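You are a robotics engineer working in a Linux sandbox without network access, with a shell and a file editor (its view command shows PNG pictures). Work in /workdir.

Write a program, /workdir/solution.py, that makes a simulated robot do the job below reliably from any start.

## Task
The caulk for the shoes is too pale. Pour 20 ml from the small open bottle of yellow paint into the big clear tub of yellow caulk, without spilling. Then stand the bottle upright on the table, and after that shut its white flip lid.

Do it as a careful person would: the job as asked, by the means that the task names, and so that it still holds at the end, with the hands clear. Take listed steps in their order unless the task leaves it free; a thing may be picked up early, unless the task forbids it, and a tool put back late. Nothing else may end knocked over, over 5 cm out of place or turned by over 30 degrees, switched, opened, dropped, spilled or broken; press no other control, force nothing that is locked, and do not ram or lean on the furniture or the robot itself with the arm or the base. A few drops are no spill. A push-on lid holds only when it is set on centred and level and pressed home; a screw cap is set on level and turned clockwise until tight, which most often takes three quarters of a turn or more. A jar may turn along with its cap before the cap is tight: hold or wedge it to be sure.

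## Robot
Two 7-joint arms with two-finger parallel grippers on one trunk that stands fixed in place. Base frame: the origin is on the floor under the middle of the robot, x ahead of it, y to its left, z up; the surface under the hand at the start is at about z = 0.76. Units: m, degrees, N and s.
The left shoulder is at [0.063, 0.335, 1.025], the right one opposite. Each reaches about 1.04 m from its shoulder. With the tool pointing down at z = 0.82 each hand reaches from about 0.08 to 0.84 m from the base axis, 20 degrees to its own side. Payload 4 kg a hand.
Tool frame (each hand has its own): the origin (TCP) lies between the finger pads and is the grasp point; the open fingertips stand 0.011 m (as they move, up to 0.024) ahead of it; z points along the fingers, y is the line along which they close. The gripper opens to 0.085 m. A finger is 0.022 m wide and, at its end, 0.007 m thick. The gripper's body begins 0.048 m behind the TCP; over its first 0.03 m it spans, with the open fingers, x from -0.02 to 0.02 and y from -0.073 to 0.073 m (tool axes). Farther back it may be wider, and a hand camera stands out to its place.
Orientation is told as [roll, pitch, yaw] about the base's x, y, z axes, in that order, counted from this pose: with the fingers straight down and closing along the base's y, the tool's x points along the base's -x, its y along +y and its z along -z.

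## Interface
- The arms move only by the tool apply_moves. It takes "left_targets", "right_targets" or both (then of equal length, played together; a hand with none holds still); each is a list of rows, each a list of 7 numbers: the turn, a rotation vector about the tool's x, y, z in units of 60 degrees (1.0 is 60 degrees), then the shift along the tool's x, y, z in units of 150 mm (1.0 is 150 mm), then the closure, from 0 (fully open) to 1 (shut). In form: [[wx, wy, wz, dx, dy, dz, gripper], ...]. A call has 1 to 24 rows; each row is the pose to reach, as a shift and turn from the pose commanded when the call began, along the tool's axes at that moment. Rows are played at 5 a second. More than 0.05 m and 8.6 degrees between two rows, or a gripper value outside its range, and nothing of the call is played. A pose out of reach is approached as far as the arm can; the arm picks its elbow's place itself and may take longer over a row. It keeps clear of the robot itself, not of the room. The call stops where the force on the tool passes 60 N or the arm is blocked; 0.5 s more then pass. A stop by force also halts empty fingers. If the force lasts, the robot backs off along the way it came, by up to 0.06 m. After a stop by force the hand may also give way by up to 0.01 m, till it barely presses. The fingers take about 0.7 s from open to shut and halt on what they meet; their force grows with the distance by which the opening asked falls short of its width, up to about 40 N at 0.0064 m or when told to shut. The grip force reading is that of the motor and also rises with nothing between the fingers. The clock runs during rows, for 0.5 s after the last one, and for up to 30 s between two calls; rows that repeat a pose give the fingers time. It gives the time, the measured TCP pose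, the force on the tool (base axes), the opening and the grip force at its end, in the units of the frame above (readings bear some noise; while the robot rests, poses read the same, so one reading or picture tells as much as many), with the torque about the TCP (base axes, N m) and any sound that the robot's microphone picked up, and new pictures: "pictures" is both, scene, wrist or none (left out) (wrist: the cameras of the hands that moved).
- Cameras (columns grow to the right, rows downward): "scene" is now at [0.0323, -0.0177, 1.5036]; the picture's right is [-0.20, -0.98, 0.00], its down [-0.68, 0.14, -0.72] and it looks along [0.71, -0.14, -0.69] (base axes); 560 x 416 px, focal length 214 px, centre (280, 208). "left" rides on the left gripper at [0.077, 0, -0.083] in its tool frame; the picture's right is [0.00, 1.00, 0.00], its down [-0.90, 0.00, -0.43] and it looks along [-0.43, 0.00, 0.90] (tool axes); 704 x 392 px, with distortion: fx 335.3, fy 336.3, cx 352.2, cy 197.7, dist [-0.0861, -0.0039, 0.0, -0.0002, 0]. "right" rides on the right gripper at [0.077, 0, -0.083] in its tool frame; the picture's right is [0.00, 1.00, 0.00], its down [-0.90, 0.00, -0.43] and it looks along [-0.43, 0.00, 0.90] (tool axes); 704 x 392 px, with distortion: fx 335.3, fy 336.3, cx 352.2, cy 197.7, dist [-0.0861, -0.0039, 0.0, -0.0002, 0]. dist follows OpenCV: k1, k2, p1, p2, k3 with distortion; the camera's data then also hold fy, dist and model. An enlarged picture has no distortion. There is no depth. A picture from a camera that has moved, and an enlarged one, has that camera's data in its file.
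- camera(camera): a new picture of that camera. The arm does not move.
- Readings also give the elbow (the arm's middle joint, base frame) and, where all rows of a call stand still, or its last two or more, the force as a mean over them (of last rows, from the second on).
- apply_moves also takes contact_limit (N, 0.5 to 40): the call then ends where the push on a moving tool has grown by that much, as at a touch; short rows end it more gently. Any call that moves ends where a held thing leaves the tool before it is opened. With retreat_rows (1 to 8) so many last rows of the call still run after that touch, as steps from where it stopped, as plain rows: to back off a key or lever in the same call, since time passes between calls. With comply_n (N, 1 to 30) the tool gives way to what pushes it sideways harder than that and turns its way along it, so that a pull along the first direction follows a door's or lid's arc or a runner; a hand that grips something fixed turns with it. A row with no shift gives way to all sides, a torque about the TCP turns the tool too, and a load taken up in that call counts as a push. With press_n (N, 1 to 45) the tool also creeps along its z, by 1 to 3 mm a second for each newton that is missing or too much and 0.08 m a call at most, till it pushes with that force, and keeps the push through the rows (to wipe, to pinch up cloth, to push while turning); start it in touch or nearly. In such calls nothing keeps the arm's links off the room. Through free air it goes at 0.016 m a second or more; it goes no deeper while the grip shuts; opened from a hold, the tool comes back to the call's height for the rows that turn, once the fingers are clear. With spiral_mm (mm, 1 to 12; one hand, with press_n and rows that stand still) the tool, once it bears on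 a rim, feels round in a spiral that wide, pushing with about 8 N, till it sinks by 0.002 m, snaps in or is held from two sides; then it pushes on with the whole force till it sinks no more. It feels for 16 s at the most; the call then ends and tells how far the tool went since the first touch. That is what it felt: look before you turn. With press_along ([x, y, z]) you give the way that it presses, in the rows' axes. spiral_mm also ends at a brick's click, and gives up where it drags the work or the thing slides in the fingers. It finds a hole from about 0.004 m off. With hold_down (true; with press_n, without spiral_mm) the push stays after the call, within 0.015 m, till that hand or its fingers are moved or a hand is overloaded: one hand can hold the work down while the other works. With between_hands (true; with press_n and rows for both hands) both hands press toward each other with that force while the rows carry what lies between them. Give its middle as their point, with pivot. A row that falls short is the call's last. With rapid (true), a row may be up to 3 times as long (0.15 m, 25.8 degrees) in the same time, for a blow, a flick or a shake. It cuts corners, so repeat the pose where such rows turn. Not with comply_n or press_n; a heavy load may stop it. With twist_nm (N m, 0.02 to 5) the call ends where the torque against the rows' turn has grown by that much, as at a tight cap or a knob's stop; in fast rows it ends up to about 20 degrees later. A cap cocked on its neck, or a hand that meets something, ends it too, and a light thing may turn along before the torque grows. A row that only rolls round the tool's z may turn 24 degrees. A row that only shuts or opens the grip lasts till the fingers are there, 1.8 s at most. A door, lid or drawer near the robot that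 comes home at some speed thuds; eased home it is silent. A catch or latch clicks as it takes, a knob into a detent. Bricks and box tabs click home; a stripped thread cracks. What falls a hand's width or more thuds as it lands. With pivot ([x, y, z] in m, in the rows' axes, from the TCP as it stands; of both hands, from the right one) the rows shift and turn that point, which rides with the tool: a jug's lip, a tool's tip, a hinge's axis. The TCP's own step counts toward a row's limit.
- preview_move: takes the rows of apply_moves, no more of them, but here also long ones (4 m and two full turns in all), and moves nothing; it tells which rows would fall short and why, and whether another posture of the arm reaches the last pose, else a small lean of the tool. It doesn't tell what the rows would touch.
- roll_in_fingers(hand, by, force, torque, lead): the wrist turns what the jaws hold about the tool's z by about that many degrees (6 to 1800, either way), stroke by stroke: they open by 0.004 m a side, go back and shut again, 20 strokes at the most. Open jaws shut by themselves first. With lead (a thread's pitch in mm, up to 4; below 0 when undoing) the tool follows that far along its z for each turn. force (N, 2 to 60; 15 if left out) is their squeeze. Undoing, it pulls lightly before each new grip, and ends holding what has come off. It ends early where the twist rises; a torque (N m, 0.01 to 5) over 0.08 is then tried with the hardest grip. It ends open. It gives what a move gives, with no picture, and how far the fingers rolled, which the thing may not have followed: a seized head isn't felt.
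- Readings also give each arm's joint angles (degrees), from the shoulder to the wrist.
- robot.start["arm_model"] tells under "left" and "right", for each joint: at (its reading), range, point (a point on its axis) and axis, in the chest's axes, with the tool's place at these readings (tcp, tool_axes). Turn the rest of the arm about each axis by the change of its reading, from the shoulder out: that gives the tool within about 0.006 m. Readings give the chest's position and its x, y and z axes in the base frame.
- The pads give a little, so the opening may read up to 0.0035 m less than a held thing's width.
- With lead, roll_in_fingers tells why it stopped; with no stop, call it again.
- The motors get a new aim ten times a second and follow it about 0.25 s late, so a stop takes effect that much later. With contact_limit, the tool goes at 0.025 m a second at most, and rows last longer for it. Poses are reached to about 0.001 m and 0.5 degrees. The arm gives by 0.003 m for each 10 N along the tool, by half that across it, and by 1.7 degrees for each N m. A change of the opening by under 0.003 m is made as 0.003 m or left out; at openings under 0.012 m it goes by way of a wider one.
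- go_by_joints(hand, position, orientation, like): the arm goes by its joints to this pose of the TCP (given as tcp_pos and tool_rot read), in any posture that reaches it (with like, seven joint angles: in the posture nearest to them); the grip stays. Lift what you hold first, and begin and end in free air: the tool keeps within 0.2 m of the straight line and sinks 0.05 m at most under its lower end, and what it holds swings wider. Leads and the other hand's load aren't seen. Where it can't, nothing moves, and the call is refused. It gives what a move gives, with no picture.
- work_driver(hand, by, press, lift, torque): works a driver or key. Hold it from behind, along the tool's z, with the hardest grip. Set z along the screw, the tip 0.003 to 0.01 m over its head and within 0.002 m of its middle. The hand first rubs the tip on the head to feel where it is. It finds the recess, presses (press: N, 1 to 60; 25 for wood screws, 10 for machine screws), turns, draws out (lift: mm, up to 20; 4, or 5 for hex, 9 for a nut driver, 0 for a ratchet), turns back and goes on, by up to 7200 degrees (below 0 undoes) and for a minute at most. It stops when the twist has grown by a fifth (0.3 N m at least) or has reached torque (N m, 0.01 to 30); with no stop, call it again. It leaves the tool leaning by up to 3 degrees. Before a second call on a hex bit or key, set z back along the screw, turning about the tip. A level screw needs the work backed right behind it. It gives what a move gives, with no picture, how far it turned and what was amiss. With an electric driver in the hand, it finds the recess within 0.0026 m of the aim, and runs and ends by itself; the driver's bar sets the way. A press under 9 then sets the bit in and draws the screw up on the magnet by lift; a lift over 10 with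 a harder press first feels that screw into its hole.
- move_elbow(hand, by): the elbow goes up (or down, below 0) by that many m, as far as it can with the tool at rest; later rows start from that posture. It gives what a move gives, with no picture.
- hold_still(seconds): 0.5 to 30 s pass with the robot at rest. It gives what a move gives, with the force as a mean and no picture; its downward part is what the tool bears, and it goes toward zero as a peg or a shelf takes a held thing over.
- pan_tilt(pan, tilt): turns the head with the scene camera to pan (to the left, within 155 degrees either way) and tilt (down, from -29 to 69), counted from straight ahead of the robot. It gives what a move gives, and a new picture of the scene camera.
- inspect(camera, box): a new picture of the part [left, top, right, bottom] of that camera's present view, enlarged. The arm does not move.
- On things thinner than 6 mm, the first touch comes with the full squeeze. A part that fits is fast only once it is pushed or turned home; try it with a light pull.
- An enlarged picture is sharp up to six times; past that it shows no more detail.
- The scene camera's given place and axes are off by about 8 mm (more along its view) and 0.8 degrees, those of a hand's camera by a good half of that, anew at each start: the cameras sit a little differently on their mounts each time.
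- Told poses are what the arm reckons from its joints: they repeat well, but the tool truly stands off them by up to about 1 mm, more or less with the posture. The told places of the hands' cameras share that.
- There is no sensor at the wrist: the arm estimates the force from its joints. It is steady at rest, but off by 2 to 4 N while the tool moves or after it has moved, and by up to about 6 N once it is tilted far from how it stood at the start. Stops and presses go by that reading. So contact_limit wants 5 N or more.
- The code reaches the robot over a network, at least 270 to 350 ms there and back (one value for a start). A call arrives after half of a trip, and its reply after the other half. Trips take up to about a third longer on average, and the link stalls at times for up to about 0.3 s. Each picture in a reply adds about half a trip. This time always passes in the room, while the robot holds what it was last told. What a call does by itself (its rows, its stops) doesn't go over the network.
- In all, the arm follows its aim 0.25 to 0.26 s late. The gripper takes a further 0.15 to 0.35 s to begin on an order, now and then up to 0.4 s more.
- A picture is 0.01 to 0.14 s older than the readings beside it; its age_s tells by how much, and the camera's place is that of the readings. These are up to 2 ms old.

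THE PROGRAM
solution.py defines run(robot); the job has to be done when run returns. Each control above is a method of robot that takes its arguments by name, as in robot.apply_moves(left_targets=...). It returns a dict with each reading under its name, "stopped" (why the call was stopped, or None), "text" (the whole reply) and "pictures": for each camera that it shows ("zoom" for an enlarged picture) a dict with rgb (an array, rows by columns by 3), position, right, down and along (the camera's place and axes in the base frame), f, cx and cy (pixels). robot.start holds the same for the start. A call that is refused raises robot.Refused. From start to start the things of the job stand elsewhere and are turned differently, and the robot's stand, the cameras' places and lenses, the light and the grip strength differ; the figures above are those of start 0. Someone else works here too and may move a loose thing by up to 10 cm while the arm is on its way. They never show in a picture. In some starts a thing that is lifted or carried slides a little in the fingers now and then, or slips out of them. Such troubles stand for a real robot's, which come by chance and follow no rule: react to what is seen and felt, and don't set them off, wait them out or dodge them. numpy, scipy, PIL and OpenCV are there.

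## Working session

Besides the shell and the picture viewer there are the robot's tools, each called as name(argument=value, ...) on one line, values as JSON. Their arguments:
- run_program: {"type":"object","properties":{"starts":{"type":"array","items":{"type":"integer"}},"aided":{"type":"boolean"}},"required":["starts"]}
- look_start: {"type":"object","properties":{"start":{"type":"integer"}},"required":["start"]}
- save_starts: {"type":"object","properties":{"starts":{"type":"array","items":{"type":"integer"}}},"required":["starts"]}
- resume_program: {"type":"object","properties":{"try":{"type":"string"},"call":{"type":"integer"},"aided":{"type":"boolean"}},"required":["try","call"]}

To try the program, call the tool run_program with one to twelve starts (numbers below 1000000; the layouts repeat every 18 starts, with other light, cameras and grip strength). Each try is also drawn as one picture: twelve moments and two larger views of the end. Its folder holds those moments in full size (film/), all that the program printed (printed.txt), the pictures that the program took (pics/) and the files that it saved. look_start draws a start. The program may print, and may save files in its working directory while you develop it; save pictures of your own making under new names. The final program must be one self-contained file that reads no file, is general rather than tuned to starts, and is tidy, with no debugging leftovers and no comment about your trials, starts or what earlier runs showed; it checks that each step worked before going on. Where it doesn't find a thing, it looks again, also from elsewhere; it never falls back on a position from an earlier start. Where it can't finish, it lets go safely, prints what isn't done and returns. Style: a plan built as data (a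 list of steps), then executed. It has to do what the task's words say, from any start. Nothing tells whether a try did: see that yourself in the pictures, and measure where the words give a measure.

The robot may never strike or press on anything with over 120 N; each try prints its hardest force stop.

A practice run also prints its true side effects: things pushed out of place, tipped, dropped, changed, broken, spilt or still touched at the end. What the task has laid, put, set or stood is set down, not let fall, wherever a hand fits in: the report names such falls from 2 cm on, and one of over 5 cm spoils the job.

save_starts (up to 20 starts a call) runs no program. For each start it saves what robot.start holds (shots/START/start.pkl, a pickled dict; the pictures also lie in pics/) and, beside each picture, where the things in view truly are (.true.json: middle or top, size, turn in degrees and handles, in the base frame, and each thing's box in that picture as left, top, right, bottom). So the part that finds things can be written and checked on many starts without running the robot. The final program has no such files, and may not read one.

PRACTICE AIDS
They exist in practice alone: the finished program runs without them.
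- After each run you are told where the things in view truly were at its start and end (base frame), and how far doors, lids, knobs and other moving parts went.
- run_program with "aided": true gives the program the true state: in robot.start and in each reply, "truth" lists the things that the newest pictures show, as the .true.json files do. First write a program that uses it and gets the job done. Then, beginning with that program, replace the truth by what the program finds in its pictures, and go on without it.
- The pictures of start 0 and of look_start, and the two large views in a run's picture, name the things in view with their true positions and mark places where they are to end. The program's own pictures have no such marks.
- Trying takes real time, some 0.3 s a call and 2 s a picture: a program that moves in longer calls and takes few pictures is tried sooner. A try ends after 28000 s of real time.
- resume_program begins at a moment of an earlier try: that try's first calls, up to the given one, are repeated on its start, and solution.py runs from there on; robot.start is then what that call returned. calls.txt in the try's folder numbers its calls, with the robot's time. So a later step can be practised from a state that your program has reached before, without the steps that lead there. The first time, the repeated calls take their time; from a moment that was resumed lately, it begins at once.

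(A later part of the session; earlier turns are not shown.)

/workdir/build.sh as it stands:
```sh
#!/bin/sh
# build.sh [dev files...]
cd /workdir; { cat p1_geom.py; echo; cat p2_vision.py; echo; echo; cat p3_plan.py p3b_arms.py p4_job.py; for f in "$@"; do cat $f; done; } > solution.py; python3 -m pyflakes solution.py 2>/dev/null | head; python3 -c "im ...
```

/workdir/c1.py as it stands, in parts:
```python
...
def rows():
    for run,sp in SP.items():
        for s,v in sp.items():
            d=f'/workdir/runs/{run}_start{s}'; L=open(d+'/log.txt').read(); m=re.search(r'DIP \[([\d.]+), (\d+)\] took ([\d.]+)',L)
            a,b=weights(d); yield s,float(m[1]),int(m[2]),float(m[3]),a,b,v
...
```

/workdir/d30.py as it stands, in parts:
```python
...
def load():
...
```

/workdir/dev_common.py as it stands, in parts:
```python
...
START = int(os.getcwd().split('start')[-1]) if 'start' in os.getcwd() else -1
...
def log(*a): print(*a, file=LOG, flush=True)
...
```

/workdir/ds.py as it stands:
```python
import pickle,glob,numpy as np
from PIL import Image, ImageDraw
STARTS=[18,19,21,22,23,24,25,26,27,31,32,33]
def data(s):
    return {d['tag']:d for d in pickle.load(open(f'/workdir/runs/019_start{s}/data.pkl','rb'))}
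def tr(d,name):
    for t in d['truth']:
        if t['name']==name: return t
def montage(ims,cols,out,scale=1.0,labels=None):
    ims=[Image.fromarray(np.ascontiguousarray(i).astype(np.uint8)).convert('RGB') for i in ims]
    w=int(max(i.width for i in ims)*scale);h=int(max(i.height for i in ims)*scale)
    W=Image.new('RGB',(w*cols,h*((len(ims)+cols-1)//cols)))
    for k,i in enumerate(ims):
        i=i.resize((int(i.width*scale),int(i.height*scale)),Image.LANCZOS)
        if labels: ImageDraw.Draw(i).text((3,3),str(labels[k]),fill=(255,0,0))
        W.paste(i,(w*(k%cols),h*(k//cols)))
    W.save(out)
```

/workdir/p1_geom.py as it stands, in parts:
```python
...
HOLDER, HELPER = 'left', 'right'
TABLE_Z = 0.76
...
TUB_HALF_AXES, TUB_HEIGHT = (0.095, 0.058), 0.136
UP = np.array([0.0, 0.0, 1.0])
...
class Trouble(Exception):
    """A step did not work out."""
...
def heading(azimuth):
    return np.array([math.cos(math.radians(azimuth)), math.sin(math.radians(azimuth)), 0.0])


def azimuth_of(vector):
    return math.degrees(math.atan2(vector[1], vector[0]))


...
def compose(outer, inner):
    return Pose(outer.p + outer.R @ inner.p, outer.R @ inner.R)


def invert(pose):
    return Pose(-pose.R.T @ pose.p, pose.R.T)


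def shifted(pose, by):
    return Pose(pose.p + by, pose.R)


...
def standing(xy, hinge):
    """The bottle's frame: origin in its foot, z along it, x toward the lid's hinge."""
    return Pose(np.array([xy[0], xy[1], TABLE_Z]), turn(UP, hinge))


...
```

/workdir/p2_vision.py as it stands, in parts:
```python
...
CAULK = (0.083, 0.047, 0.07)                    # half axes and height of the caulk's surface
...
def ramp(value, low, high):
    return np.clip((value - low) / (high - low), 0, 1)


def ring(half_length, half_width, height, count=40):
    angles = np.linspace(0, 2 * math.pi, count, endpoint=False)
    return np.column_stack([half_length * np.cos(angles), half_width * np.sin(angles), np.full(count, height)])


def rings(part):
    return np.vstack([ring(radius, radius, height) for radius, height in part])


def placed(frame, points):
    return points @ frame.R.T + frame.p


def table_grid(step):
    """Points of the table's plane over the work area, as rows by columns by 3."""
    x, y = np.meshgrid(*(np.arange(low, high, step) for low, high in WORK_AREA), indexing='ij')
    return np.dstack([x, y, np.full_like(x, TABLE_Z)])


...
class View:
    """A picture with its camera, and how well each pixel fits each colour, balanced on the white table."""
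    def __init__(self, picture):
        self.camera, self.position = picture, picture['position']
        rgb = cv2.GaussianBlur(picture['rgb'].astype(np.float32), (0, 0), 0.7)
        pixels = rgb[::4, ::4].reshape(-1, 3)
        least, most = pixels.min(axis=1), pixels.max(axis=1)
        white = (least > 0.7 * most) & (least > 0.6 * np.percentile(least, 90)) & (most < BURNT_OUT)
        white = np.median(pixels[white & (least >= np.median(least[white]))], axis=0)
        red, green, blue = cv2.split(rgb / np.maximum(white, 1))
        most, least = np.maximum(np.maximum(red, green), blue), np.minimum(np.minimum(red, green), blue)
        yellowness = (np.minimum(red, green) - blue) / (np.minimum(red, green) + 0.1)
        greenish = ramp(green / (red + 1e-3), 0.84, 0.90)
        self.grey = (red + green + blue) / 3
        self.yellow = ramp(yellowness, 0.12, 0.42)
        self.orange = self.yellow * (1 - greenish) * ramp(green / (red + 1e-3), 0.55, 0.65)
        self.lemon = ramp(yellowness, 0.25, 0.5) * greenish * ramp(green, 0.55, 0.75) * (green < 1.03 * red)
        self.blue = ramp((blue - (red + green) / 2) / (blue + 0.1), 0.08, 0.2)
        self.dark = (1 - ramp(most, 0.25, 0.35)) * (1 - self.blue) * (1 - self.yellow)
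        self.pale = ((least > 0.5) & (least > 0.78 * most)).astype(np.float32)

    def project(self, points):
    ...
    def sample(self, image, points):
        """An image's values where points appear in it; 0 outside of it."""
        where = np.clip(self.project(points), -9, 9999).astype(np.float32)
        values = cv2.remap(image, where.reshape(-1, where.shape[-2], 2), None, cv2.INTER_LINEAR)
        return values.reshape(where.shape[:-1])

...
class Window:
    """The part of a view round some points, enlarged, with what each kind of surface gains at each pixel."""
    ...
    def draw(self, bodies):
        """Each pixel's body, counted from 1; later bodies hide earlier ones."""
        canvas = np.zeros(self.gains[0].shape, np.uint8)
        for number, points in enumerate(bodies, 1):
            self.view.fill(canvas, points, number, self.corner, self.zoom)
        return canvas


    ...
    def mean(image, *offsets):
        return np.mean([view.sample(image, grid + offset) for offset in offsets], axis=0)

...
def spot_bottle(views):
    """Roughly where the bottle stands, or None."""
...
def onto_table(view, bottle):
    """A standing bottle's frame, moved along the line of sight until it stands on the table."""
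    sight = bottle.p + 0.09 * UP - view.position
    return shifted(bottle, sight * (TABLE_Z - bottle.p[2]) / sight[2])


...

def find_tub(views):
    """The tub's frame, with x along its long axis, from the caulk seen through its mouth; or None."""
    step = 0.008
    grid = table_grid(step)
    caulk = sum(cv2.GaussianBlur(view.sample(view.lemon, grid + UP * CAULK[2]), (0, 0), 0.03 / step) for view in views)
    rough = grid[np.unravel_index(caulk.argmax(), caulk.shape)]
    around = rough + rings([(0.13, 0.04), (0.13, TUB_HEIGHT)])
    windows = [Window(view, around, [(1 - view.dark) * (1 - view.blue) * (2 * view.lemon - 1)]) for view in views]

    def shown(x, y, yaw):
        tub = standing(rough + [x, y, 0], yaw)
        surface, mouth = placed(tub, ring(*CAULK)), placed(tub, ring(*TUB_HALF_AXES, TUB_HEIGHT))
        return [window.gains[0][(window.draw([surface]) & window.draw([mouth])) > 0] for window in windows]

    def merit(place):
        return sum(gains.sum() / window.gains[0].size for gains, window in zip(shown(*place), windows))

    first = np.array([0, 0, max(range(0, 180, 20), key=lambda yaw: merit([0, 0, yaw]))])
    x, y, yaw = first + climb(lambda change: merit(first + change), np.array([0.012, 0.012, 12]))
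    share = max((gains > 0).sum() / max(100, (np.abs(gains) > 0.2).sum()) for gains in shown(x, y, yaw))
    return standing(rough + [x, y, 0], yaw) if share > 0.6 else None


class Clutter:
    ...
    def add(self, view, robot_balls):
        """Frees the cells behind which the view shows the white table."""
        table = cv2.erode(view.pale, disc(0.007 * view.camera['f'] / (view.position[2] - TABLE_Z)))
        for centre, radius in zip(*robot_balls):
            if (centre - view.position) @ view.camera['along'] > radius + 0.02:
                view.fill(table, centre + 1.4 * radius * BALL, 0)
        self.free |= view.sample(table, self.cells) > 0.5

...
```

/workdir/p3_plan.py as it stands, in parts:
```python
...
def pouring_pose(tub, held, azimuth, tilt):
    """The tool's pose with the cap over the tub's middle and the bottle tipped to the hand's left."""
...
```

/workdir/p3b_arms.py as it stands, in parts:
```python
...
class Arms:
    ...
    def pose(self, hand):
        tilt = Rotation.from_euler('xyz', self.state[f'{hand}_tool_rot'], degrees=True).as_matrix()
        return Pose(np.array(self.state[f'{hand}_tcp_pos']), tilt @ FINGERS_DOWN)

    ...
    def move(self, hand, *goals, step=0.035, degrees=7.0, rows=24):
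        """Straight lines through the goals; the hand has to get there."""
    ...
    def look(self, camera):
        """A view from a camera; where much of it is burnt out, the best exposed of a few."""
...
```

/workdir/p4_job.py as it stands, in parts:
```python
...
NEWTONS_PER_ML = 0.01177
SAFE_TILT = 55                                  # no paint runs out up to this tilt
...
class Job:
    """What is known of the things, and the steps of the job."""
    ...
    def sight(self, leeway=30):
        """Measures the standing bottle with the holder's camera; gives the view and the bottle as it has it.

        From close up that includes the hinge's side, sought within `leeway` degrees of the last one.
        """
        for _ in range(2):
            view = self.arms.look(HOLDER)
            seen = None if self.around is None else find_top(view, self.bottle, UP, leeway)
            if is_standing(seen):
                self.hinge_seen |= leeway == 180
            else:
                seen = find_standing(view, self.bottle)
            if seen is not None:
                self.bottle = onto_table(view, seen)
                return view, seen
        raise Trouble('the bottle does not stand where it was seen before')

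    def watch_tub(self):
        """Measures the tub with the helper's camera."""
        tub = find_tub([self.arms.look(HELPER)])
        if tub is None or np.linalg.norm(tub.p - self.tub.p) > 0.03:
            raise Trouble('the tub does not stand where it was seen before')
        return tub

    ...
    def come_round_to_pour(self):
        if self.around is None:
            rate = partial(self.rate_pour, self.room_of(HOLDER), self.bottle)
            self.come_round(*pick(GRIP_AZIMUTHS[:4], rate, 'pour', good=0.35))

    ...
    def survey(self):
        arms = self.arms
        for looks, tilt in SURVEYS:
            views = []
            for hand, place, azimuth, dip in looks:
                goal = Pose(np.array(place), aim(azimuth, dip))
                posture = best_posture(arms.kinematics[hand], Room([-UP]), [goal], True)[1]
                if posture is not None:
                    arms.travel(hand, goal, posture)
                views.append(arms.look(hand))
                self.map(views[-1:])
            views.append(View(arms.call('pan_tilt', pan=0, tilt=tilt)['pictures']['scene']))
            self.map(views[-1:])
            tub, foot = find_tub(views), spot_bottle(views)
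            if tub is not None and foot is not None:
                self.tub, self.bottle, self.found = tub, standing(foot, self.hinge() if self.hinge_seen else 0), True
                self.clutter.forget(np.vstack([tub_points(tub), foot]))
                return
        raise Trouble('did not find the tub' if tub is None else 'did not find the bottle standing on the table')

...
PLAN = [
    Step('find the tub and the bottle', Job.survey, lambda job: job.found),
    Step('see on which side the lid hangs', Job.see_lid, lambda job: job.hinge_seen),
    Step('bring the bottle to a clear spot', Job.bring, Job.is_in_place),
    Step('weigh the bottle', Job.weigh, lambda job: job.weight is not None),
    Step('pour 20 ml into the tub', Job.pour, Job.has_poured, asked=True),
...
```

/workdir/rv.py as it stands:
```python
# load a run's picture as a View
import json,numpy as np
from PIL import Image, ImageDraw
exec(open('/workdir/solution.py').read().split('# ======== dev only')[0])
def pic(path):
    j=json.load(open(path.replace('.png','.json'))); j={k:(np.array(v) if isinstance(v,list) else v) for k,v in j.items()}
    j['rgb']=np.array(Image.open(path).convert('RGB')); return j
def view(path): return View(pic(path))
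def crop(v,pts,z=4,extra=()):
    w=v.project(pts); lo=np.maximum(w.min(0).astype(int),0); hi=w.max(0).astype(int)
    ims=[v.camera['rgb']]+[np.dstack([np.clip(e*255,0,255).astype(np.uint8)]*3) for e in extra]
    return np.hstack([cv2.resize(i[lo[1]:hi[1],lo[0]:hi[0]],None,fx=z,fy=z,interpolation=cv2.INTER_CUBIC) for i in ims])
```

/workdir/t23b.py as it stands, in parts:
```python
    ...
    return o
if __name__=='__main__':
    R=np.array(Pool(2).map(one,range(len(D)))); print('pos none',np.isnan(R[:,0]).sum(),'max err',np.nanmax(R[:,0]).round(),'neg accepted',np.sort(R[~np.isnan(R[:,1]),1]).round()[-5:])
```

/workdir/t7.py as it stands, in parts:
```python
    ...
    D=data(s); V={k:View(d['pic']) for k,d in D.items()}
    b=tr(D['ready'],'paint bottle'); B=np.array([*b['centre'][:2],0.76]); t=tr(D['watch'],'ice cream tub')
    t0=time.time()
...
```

```bash
cd /workdir && cat > t31.py <<'E'
# tub regression: watch views (right camera high over the tub) and survey sets
import sys,glob,re,os,pickle
exec(open('/workdir/rv.py').read())
TRUE={}
for l in range(18):
    for f in glob.glob(f'/workdir/shots/{l}/pics/*.true.json'):
        j=json.load(open(f)); j=j if isinstance(j,list) else j.get('things',j)
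        for t in j:
            if t['name']=='ice cream tub': TRUE[l]=(np.array(t['centre'][:2]),t['yaw'])
def cases():
    for d in sorted(glob.glob('/workdir/runs/0[23]*_start*')):
        run=int(d.split('/')[-1][:3]); s=int(d.split('start')[-1])
        if run not in (29,31,32,33,34,35,36): continue
        xy,yaw=TRUE[s%18]
        fs=sorted(f for f in glob.glob(d+'/pics/*.png') if not os.path.basename(f).startswith('000'))
        for f in fs:
            if f.endswith('right.png'):
                j=json.load(open(f.replace('.png','.json')))
                if j['along'][2]<-0.9 : yield 'watch',[f],xy,yaw
        first=[]
        for f in fs:
            first.append(f)
            if f.endswith('scene.png'): break
        keep={}
        for f in first: keep[tuple(np.round(json.load(open(f.replace('.png','.json')))['position'],2))]=f
        yield 'survey',list(keep.values()),xy,yaw
def shares(views,tub):
    out=[]
    for v in views:
        w=Window(v,tub.p+rings([(0.13,0.04),(0.13,TUB_HEIGHT)]),[(1-v.dark)*(1-v.blue)*(2*v.lemon-1)])
        g=w.gains[0][(w.draw([placed(tub,ring(*CAULK))])&w.draw([placed(tub,ring(*TUB_HALF_AXES,TUB_HEIGHT))]))>0]
        out.append((g>0).sum()/max(100,(np.abs(g)>0.2).sum()))
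    return max(out)
if __name__=='__main__':
    R={'watch':[],'survey':[]}
    for kind,fs,xy,yaw in cases():
        vs=[view(f) for f in fs]; t=find_tub(vs)
        e=99 if t is None else np.linalg.norm(t.p[:2]-xy)*1000
        ye=99 if t is None else abs((azimuth_of(t.R[:,0])-yaw+90)%180-90)
        sh=shares(vs,t if t is not None else standing(xy,yaw))
        R[kind].append((e,ye,sh))
        if e>10 or sh<0.8 or ye>15: print(kind,fs[0][14:],'err %.1f yaw %.0f share %.2f'%(e,ye,sh))
    for k,r in R.items():
        r=np.array(r); print(k,len(r),'err med/max',np.median(r[:,0]).round(1),r[:,0].max().round(1),'yaw',np.median(r[:,1]).round(1),r[:,1].max().round(),'share min',r[:,2].min().round(2))
E
time python3 t31.py
```

```text
survey 029_start20/pics/003_right.png err 17.0 yaw 4 share 0.67
watch 029_start28/pics/235_right.png err 7.6 yaw 1 share 0.78
survey 029_start34/pics/003_right.png err 12.1 yaw 5 share 0.87
watch 029_start60/pics/326_right.png err 10.3 yaw 2 share 0.94
survey 031_start72/pics/003_right.png err 8.2 yaw 4 share 0.76
watch 031_start75/pics/359_right.png err 10.5 yaw 6 share 0.88
watch 031_start75/pics/403_right.png err 10.6 yaw 4 share 0.89
survey 031_start75/pics/003_right.png err 17.5 yaw 9 share 0.85
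watch 031_start76/pics/362_right.png err 10.1 yaw 6 share 0.94
survey 031_start76/pics/004_right.png err 10.3 yaw 8 share 0.81
survey 031_start83/pics/003_right.png err 15.0 yaw 4 share 0.94
watch 031_start86/pics/155_right.png err 15.7 yaw 2 share 0.94
watch 031_start86/pics/176_right.png err 15.7 yaw 3 share 0.94
watch 031_start86/pics/177_right.png err 15.5 yaw 2 share 0.94
watch 031_start86/pics/178_right.png err 15.8 yaw 3 share 0.93
watch 031_start86/pics/179_right.png err 15.9 yaw 3 share 0.92
survey 031_start86/pics/006_right.png err 15.0 yaw 10 share 0.89
survey 031_start87/pics/003_right.png err 12.9 yaw 8 share 0.85
watch 032_start100/pics/194_right.png err 10.6 yaw 3 share 0.97
watch 032_start101/pics/216_right.png err 12.1 yaw 4 share 0.90
watch 032_start101/pics/258_right.png err 11.6 yaw 5 share 0.79
watch 032_start90/pics/215_right.png err 10.6 yaw 5 share 0.95
watch 032_start90/pics/216_right.png err 10.0 yaw 4 share 0.96
watch 032_start90/pics/217_right.png err 10.3 yaw 5 share 0.96
survey 032_start90/pics/003_right.png err 6.8 yaw 2 share 0.78
survey 032_start91/pics/003_right.png err 16.6 yaw 4 share 0.80
survey 032_start92/pics/003_right.png err 12.4 yaw 2 share 0.80
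watch 032_start93/pics/356_right.png err 10.0 yaw 4 share 0.93
survey 032_start95/pics/003_right.png err 14.9 yaw 10 share 0.70
watch 032_start96/pics/158_right.png err 12.3 yaw 2 share 0.94
watch 032_start96/pics/178_right.png err 12.4 yaw 2 share 0.94
watch 032_start99/pics/207_right.png err 10.3 yaw 6 share 0.94
watch 032_start99/pics/208_right.png err 10.5 yaw 6 share 0.93
watch 033_start1008/pics/234_right.png err 99.0 yaw 99 share 0.54
watch 033_start102/pics/238_right.png err 13.4 yaw 3 share 0.97
survey 033_start104/pics/006_right.png err 13.9 yaw 3 share 0.97
survey 033_start105/pics/006_right.png err 10.4 yaw 7 share 0.87
watch 033_start106/pics/261_right.png err 3.7 yaw 3 share 0.77
survey 033_start106/pics/003_right.png err 11.3 yaw 6 share 0.84
watch 033_start107/pics/293_right.png err 11.7 yaw 5 share 0.92
watch 033_start107/pics/333_right.png err 12.0 yaw 5 share 0.81
watch 033_start2009/pics/172_right.png err 4.9 yaw 4 share 0.65
watch 033_start6013/pics/195_right.png err 99.0 yaw 99 share 0.19
watch 139 err med/max 6.9 99.0 yaw 3.3 99.0 share min 0.19
survey 44 err med/max 7.1 17.5 yaw 5.5 11.0 share min 0.67
real	0m8.927s
user	0m8.224s
sys	0m0.228s
```

```bash
cd /workdir && cat > t32.py <<'E'
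exec(open('/workdir/t31.py').read().split("if __name__")[0])
from ds import montage
ims=[];lab=[]
for f in sys.argv[1:]:
    f='/workdir/runs/'+f; s=int(re.search(r'start(\d+)',f).group(1)); v=view(f); xy,yaw=TRUE[s%18]; tub=standing(xy,yaw)
    c=crop(v,tub.p+rings([(0.12,0.04),(0.12,TUB_HEIGHT)]),2,[v.lemon,v.yellow]); c=cv2.resize(c,(690,230)); ims.append(c); lab.append(f[14:])
    w=v.project(placed(tub,ring(0.03,0.015,0.07))).astype(int); rgb=v.camera['rgb'][w[:,1],w[:,0]]
    print(f[14:],np.percentile(rgb,[10,50,90],axis=0).tolist(),(v.camera['rgb'].max(axis=2)>=251).mean().round(2), np.median(v.grey[w[:,1],w[:,0]]).round(2))
montage(ims,2,'/workdir/pics/t32.png',1,lab)
E
python3 t32.py 033_start6013/pics/195_right.png 033_start2009/pics/172_right.png 033_start1008/pics/234_right.png 033_start106/pics/261_right.png 032_start95/pics/003_right.png 029_start20/pics/003_right.png 031_start86/pics/155_right.png 031_start72/pics/003_right.png; ls runs/033_start6013/pics/*right.png
```

```text
033_start6013/pics/195_right.png [[254.0, 252.9, 94.0], [255.0, 255.0, 104.5], [255.0, 255.0, 109.0]] 0.47 0.88
033_start2009/pics/172_right.png [[158.8, 152.8, 28.9], [179.0, 170.0, 43.0], [215.3, 203.3, 65.1]] 0.0 0.55
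033_start1008/pics/234_right.png [[141.8, 126.0, 15.0], [148.0, 132.5, 20.0], [161.1, 144.1, 28.0]] 0.0 0.47
033_start106/pics/261_right.png [[142.8, 127.8, 13.9], [172.5, 152.5, 25.5], [201.0, 176.0, 37.2]] 0.0 0.52
032_start95/pics/003_right.png [[235.0, 215.0, 83.0], [239.5, 217.0, 89.0], [242.0, 222.0, 168.1]] 0.0 0.79
029_start20/pics/003_right.png [[47.9, 49.9, 50.0], [218.0, 214.0, 94.0], [224.0, 221.0, 101.0]] 0.01 0.78
031_start86/pics/155_right.png [[242.0, 218.0, 98.8], [245.0, 220.0, 102.5], [248.0, 224.0, 109.0]] 0.0 0.81
031_start72/pics/003_right.png [[226.0, 211.0, 95.0], [228.0, 212.5, 97.0], [229.0, 214.0, 100.0]] 0.01 0.79
runs/033_start6013/pics/000_right.png
runs/033_start6013/pics/003_right.png
runs/033_start6013/pics/004_right.png
runs/033_start6013/pics/005_right.png
runs/033_start6013/pics/006_right.png
runs/033_start6013/pics/193_right.png
runs/033_start6013/pics/194_right.png
runs/033_start6013/pics/195_right.png
runs/033_start6013/pics/196_right.png
runs/033_start6013/pics/218_right.png
runs/033_start6013/pics/219_right.png
runs/033_start6013/pics/220_right.png
```

View /workdir/pics/t32.png

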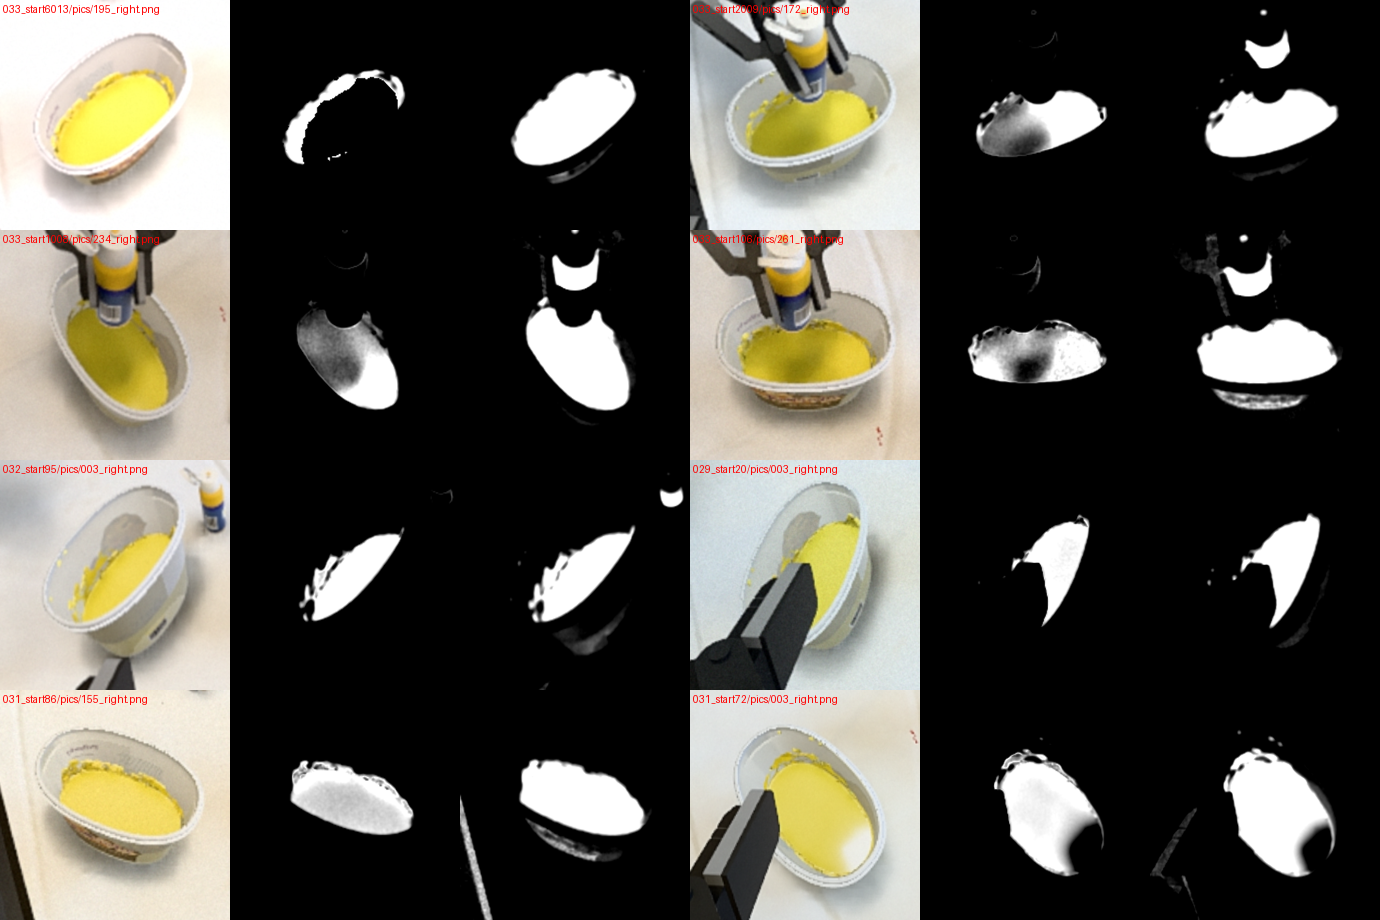

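```bash
cd /workdir && python3 - <<'E'
def sub(fn, pairs):
    s=open(fn).read()
    for a,b in pairs:
        assert s.count(a)==1,(fn,a,s.count(a))
        s=s.replace(a,b)
    open(fn,'w').write(s)
sub('p2_vision.py',[
("""        greenish = ramp(green / (red + 1e-3), 0.84, 0.90)
""","""        hue = green / (red + 1e-3)
"""),
("""        self.orange = self.yellow * (1 - greenish) * ramp(green / (red + 1e-3), 0.55, 0.65)
        self.lemon = ramp(yellowness, 0.25, 0.5) * greenish * ramp(green, 0.55, 0.75) * (green < 1.03 * red)
""","""        self.orange = self.yellow * ramp(hue, 0.55, 0.65) * (1 - ramp(hue, 0.84, 0.90))
        self.lemon = ramp(yellowness, 0.2, 0.45) * ramp(hue, 0.82, 0.88) * (1 - ramp(hue, 1.06, 1.14))
"""),
('''def find_tub(views):
    """The tub's frame, with x along its long axis, from the caulk seen through its mouth; or None."""
    step = 0.008
    grid = table_grid(step)
    caulk = sum(cv2.GaussianBlur(view.sample(view.lemon, grid + UP * CAULK[2]), (0, 0), 0.03 / step) for view in views)
    rough = grid[np.unravel_index(caulk.argmax(), caulk.shape)]
    around =''','''def spot_tub(views):
    """Roughly where the tub stands: under the largest patch of bright lemon yellow."""
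    step = 0.008
    grid = table_grid(step)
    caulk = sum(view.sample(view.lemon * ramp(view.grey, 0.45, 0.6), grid + UP * CAULK[2]) for view in views)
    caulk = cv2.GaussianBlur(caulk, (0, 0), 0.03 / step)
    return grid[np.unravel_index(caulk.argmax(), caulk.shape)]


def find_tub(views, rough):
    """The tub's frame near a rough place, x along its long axis, from the caulk seen through its mouth; or None."""
    around ='''),
])
sub('p4_job.py',[
("tub = find_tub([self.arms.look(HELPER)])","tub = find_tub([self.arms.look(HELPER)], self.tub.p)"),
("tub, foot = find_tub(views), spot_bottle(views)","tub, foot = find_tub(views, spot_tub(views)), spot_bottle(views)"),
])
s=open('t31.py').read()
s=s.replace("t=find_tub(vs)","t=find_tub(vs, spot_tub(vs) if kind=='survey' else np.array([*(xy+np.random.uniform(-.012,.012,2)),TABLE_Z]))").replace("e>10 or sh<0.8","e>15 or sh<0.8")
open('t31.py','w').write(s)
E
./build.sh; python3 t31.py
```

```text
survey 029_start20/pics/003_right.png err 16.6 yaw 3 share 0.76
survey 031_start72/pics/003_right.png err 9.6 yaw 0 share 0.79
survey 031_start75/pics/003_right.png err 17.1 yaw 8 share 0.93
watch 031_start86/pics/155_right.png err 15.1 yaw 2 share 0.95
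watch 031_start86/pics/176_right.png err 15.1 yaw 2 share 0.95
watch 031_start86/pics/177_right.png err 15.3 yaw 3 share 0.95
watch 031_start86/pics/178_right.png err 15.3 yaw 3 share 0.95
watch 031_start86/pics/179_right.png err 15.2 yaw 2 share 0.95
survey 032_start91/pics/003_right.png err 19.8 yaw 4 share 0.93
watch 139 err med/max 6.7 15.3 yaw 3.7 8.0 share min 0.84
survey 44 err med/max 8.1 19.8 yaw 5.2 10.0 share min 0.76
```

```bash
cd /workdir && cat > t33.py <<'E'
exec(open('/workdir/t31.py').read().split("if __name__")[0])
rng=np.random.default_rng(1)
C=list(cases())
miss=n=0; errs=[]
for kind,fs,xy,yaw in C:
    if kind!='watch': continue
    v=view(fs[0]); t0=find_tub([v],np.array([*xy,TABLE_Z]))
    for d in (0.02,0.04,0.06,0.08,0.10):
        g=t0.p+d*heading(rng.uniform(0,360)); t=find_tub([v],g)
        if d<0.03: errs.append(99 if t is None else 1000*np.linalg.norm(t.p-t0.p)); continue
        n+=1
        if t is not None and np.linalg.norm(t.p-g)<=0.03: miss+=1; print('missed',fs[0][14:],d,np.linalg.norm(t.p-g).round(3),np.linalg.norm(t.p-t0.p).round(3))
print('moved not noticed',miss,'of',n,'small moves err max',np.max(errs).round(1))
bad=0;n=0
for kind,fs,xy,yaw in C:
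    for k in range(3 if kind=='survey' else 1):
        vs=[]
        for f in fs:
            p=pic(f); gain=rng.uniform(0.6,1.15)*rng.uniform(0.9,1.1,3)
            p['rgb']=np.clip(p['rgb']*gain+rng.normal(0,3,p['rgb'].shape),0,255).astype(np.uint8); vs.append(View(p))
        t=find_tub(vs, spot_tub(vs) if kind=='survey' else np.array([*xy,TABLE_Z])); n+=1
        e=99 if t is None else np.linalg.norm(t.p[:2]-xy)*1000
        if e>21: bad+=1; print(kind,fs[0][14:],round(e))
print('perturbed bad',bad,'of',n)
E
python3 t33.py
```

```text
moved not noticed 0 of 556 small moves err max 1.4
watch 033_start6013/pics/195_right.png 99
perturbed bad 1 of 271
```

```bash
cd /workdir && python3 - <<'E'
import glob,re,json,numpy as np
T={}
for l in range(18):
    for f in glob.glob(f'shots/{l}/pics/*.true.json'):
        j=json.load(open(f)); j=j if isinstance(j,list) else j.get('things',j)
        for t in j:
            if t['name']=='paint bottle': T[l]=np.array(t['centre'][:2])
n=0
for f in sorted(glob.glob('runs/*/log.txt')):
    s=int(re.search(r'start(\d+)',f).group(1)); rows=[]
    for line in open(f):
        m=re.match(r'(\w+) t (\d+)-(\d+).*true \(\[([-\d.]+), ([-\d.]+)',line)
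        if m: rows.append((m.group(1),np.array([float(m.group(4)),float(m.group(5))])))
    if not rows or rows[0][0]!='survey': continue
    n+=1; prev=T[s%18]
    for name,p in rows:
        d=np.linalg.norm(p-prev)
        if d>0.015 and name not in('bring',): print(f,name,prev,p,d.round(3))
        prev=p
print(n,'logs')
E
cat dev_nopour.py
```

```text
runs/025_start37/log.txt weigh [0.536 0.084] [0.532 0.068] 0.016
runs/028_start57/log.txt weigh [0.541 0.179] [0.535 0.165] 0.015
runs/028_start57/log.txt weigh [0.518 0.156] [0.511 0.139] 0.018
runs/028_start59/log.txt pour [0.542 0.164] [ 0.573 -0.172] 0.337
runs/028_start59/log.txt survey [ 0.573 -0.172] [0.541 0.166] 0.34
runs/028_start62/log.txt weigh [0.541 0.138] [0.529 0.129] 0.015
runs/029_start28/log.txt survey [ 0.768 -0.042] [ 0.759 -0.019] 0.025
runs/029_start34/log.txt weigh [0.53  0.102] [0.525 0.087] 0.016
runs/029_start35/log.txt weigh [0.541 0.1  ] [0.528 0.082] 0.022
runs/029_start35/log.txt weigh [0.541 0.14 ] [0.528 0.122] 0.022
runs/031_start76/log.txt weigh [0.54  0.139] [0.528 0.124] 0.019
runs/031_start76/log.txt weigh [0.523 0.122] [0.515 0.109] 0.015
56 logs
def dip(self, azimuth):
    upright, safe = (pouring_pose(self.tub, self.held, azimuth, angle) for angle in (0, SAFE_TILT))
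    self.arms.move(HOLDER, safe); self.arms.look(HOLDER); self.arms.move(HOLDER, upright)
    self.pours = 3
Job.dip = dip
def weigh(self):
    self.come_round_to_pour()
    arms, R = self.arms, []
    def series(n): return [arms.rest(0.5)['left_mean force'] for _ in range(n)]
    for variant in 'ABC':
        self.sight(); arms.set_fingers(HOLDER, LOOSE)
        base = grip_pose(self.bottle, self.around)
        if variant == 'B': arms.move(HOLDER, shifted(base, -UP * 0.018), shifted(base, -UP * 0.008), step=0.005)
        for i in range(6):
            grip = arms.aimed[HOLDER] if variant == 'B' else base
            if variant != 'B': arms.move(HOLDER, grip)
            self.squeeze()
            if variant == 'C': arms.play(HOLDER, [shifted(grip, UP * 0.008)] * 2 + [shifted(grip, UP * 0.002)])
            else: arms.play(HOLDER, [shifted(grip, UP * 0.0025)])
            a = series(4); z0 = arms.pose(HOLDER).p.copy()
            arms.set_fingers(HOLDER, 0.55)
            b = series(4)
            R.append((variant, a, b, z0, arms.pose(HOLDER).p.copy(), arms.state['left_joint angles']))
    pickle.dump(R, open('weigh.pkl', 'wb'))
    self.weight = self.first_weight = 0.58
    self.sight()
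Job.weigh = weigh
```

```bash
cd /workdir && cut -c1-200 runs/029_start28/log.txt | head -12; cat runs/029_start28/printed.txt | head; python3 - <<'E'
def sub(fn, pairs):
    s=open(fn).read()
    for a,b in pairs:
        assert s.count(a)==1,(fn,a,s.count(a))
        s=s.replace(a,b)
    open(fn,'w').write(s)
sub('p4_job.py',[
("""            if seen is not None:
                self.bottle = onto_table(view, seen)
                return view, seen
        raise Trouble('the bottle does not stand where it was seen before')
""","""            if seen is not None:
                self.bottle = onto_table(view, seen)
                if self.around is not None and abs(compose(invert(self.arms.pose(HOLDER)), self.bottle).p[1]) > 0.022:
                    raise Trouble('the bottle does not stand between the fingers')
                return view, seen
        raise Trouble('the bottle does not stand where it was seen before')
"""),
])
E
cat > dev_shift.py <<'E'
# no paint is poured; the believed place of the bottle or tub is shifted now and then, as if the thing had been moved
RNG = np.random.default_rng(START)
def dip(self, azimuth):
    upright, safe = (pouring_pose(self.tub, self.held, azimuth, angle) for angle in (0, SAFE_TILT))
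    self.arms.move(HOLDER, safe); self.arms.move(HOLDER, upright)
    self.pours, self.weight = self.pours + 1, None
Job.dip = dip
def weigh(self):
    self.come_round_to_pour()
    self.weight = 0.58 - 20 * NEWTONS_PER_ML * self.pours
    self.first_weight = 0.58
Job.weigh = weigh
DONE = set()
def _shifty(step, name):
    def action(job):
        if name not in DONE and job.around is None and name in ('see on which side the lid hangs', 'bring the bottle to a clear spot', 'weigh the bottle', 'shut the lid'):
            DONE.add(name)
            by = RNG.uniform(0.015, 0.10) * heading(RNG.uniform(0, 360))
            job.bottle = shifted(job.bottle, by); log('   SHIFT bottle', name, by.round(3))
        if name not in DONE and name == 'pour 20 ml into the tub' and START % 2:
            DONE.add(name)
            by = RNG.uniform(0.015, 0.10) * heading(RNG.uniform(0, 360))
            job.tub = shifted(job.tub, by); log('   SHIFT tub', by.round(3))
        step.action(job)
    return step._replace(action=action)
PLAN[:] = [_shifty(s, s.goal) for s in PLAN]
E
./build.sh dev_common.py dev_shift.py
```

```text
survey t 0-34 wall 41 cpu 0.5 bottle [ 0.768 -0.04 ] 0 None true ([0.767, -0.042, 0.811], 145.0, 0) around None w None
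   pick see the lid -70 ease 0.91 of 1
see_lid t 34-44 wall 14 cpu 1.1 bottle [ 0.768 -0.044] 141 128 true ([0.767, -0.042, 0.811], 145.0, 0) around None w None
   pick work on the bottle (array([0.54, 0.1 , 0.76]), -140) ease 0.33 of 10
   pick carry the bottle to a clear spot (-70, 5) ease 0.79 of 1
   grip t 69.0 z 0.8267 (array([ 0.767, -0.043,  0.832]), 21) ([0.768, -0.042, 0.823], 0) 0.032
bring t 44-69 wall 46 cpu 5.9 bottle [ 0.768 -0.041] 165 56 true ([0.768, -0.042, 0.823], 145.0, 0) around -70 w None
   recovered t 84.9 ([0.759, -0.019, 0.811], 0)
survey t 85-96 wall 35 cpu 0.5 bottle [ 0.76  -0.016] 0 None true ([0.759, -0.019, 0.811], 147.0, 0) around None w None
   pick see the lid -55 ease 1.00 of 2
see_lid t 96-106 wall 29 cpu 1.0 bottle [ 0.761 -0.021] 150 128 true ([0.759, -0.019, 0.811], 147.0, 0) around None w None
   pick work on the bottle (array([0.54, 0.1 , 0.76]), -140) ease 0.33 of 10
Could not bring the bottle to a clear spot, its hinge toward the helper yet: the bottle slid in the fingers.
Poured 21.2 ml by weight; the bottle stands with its lid shut.
```

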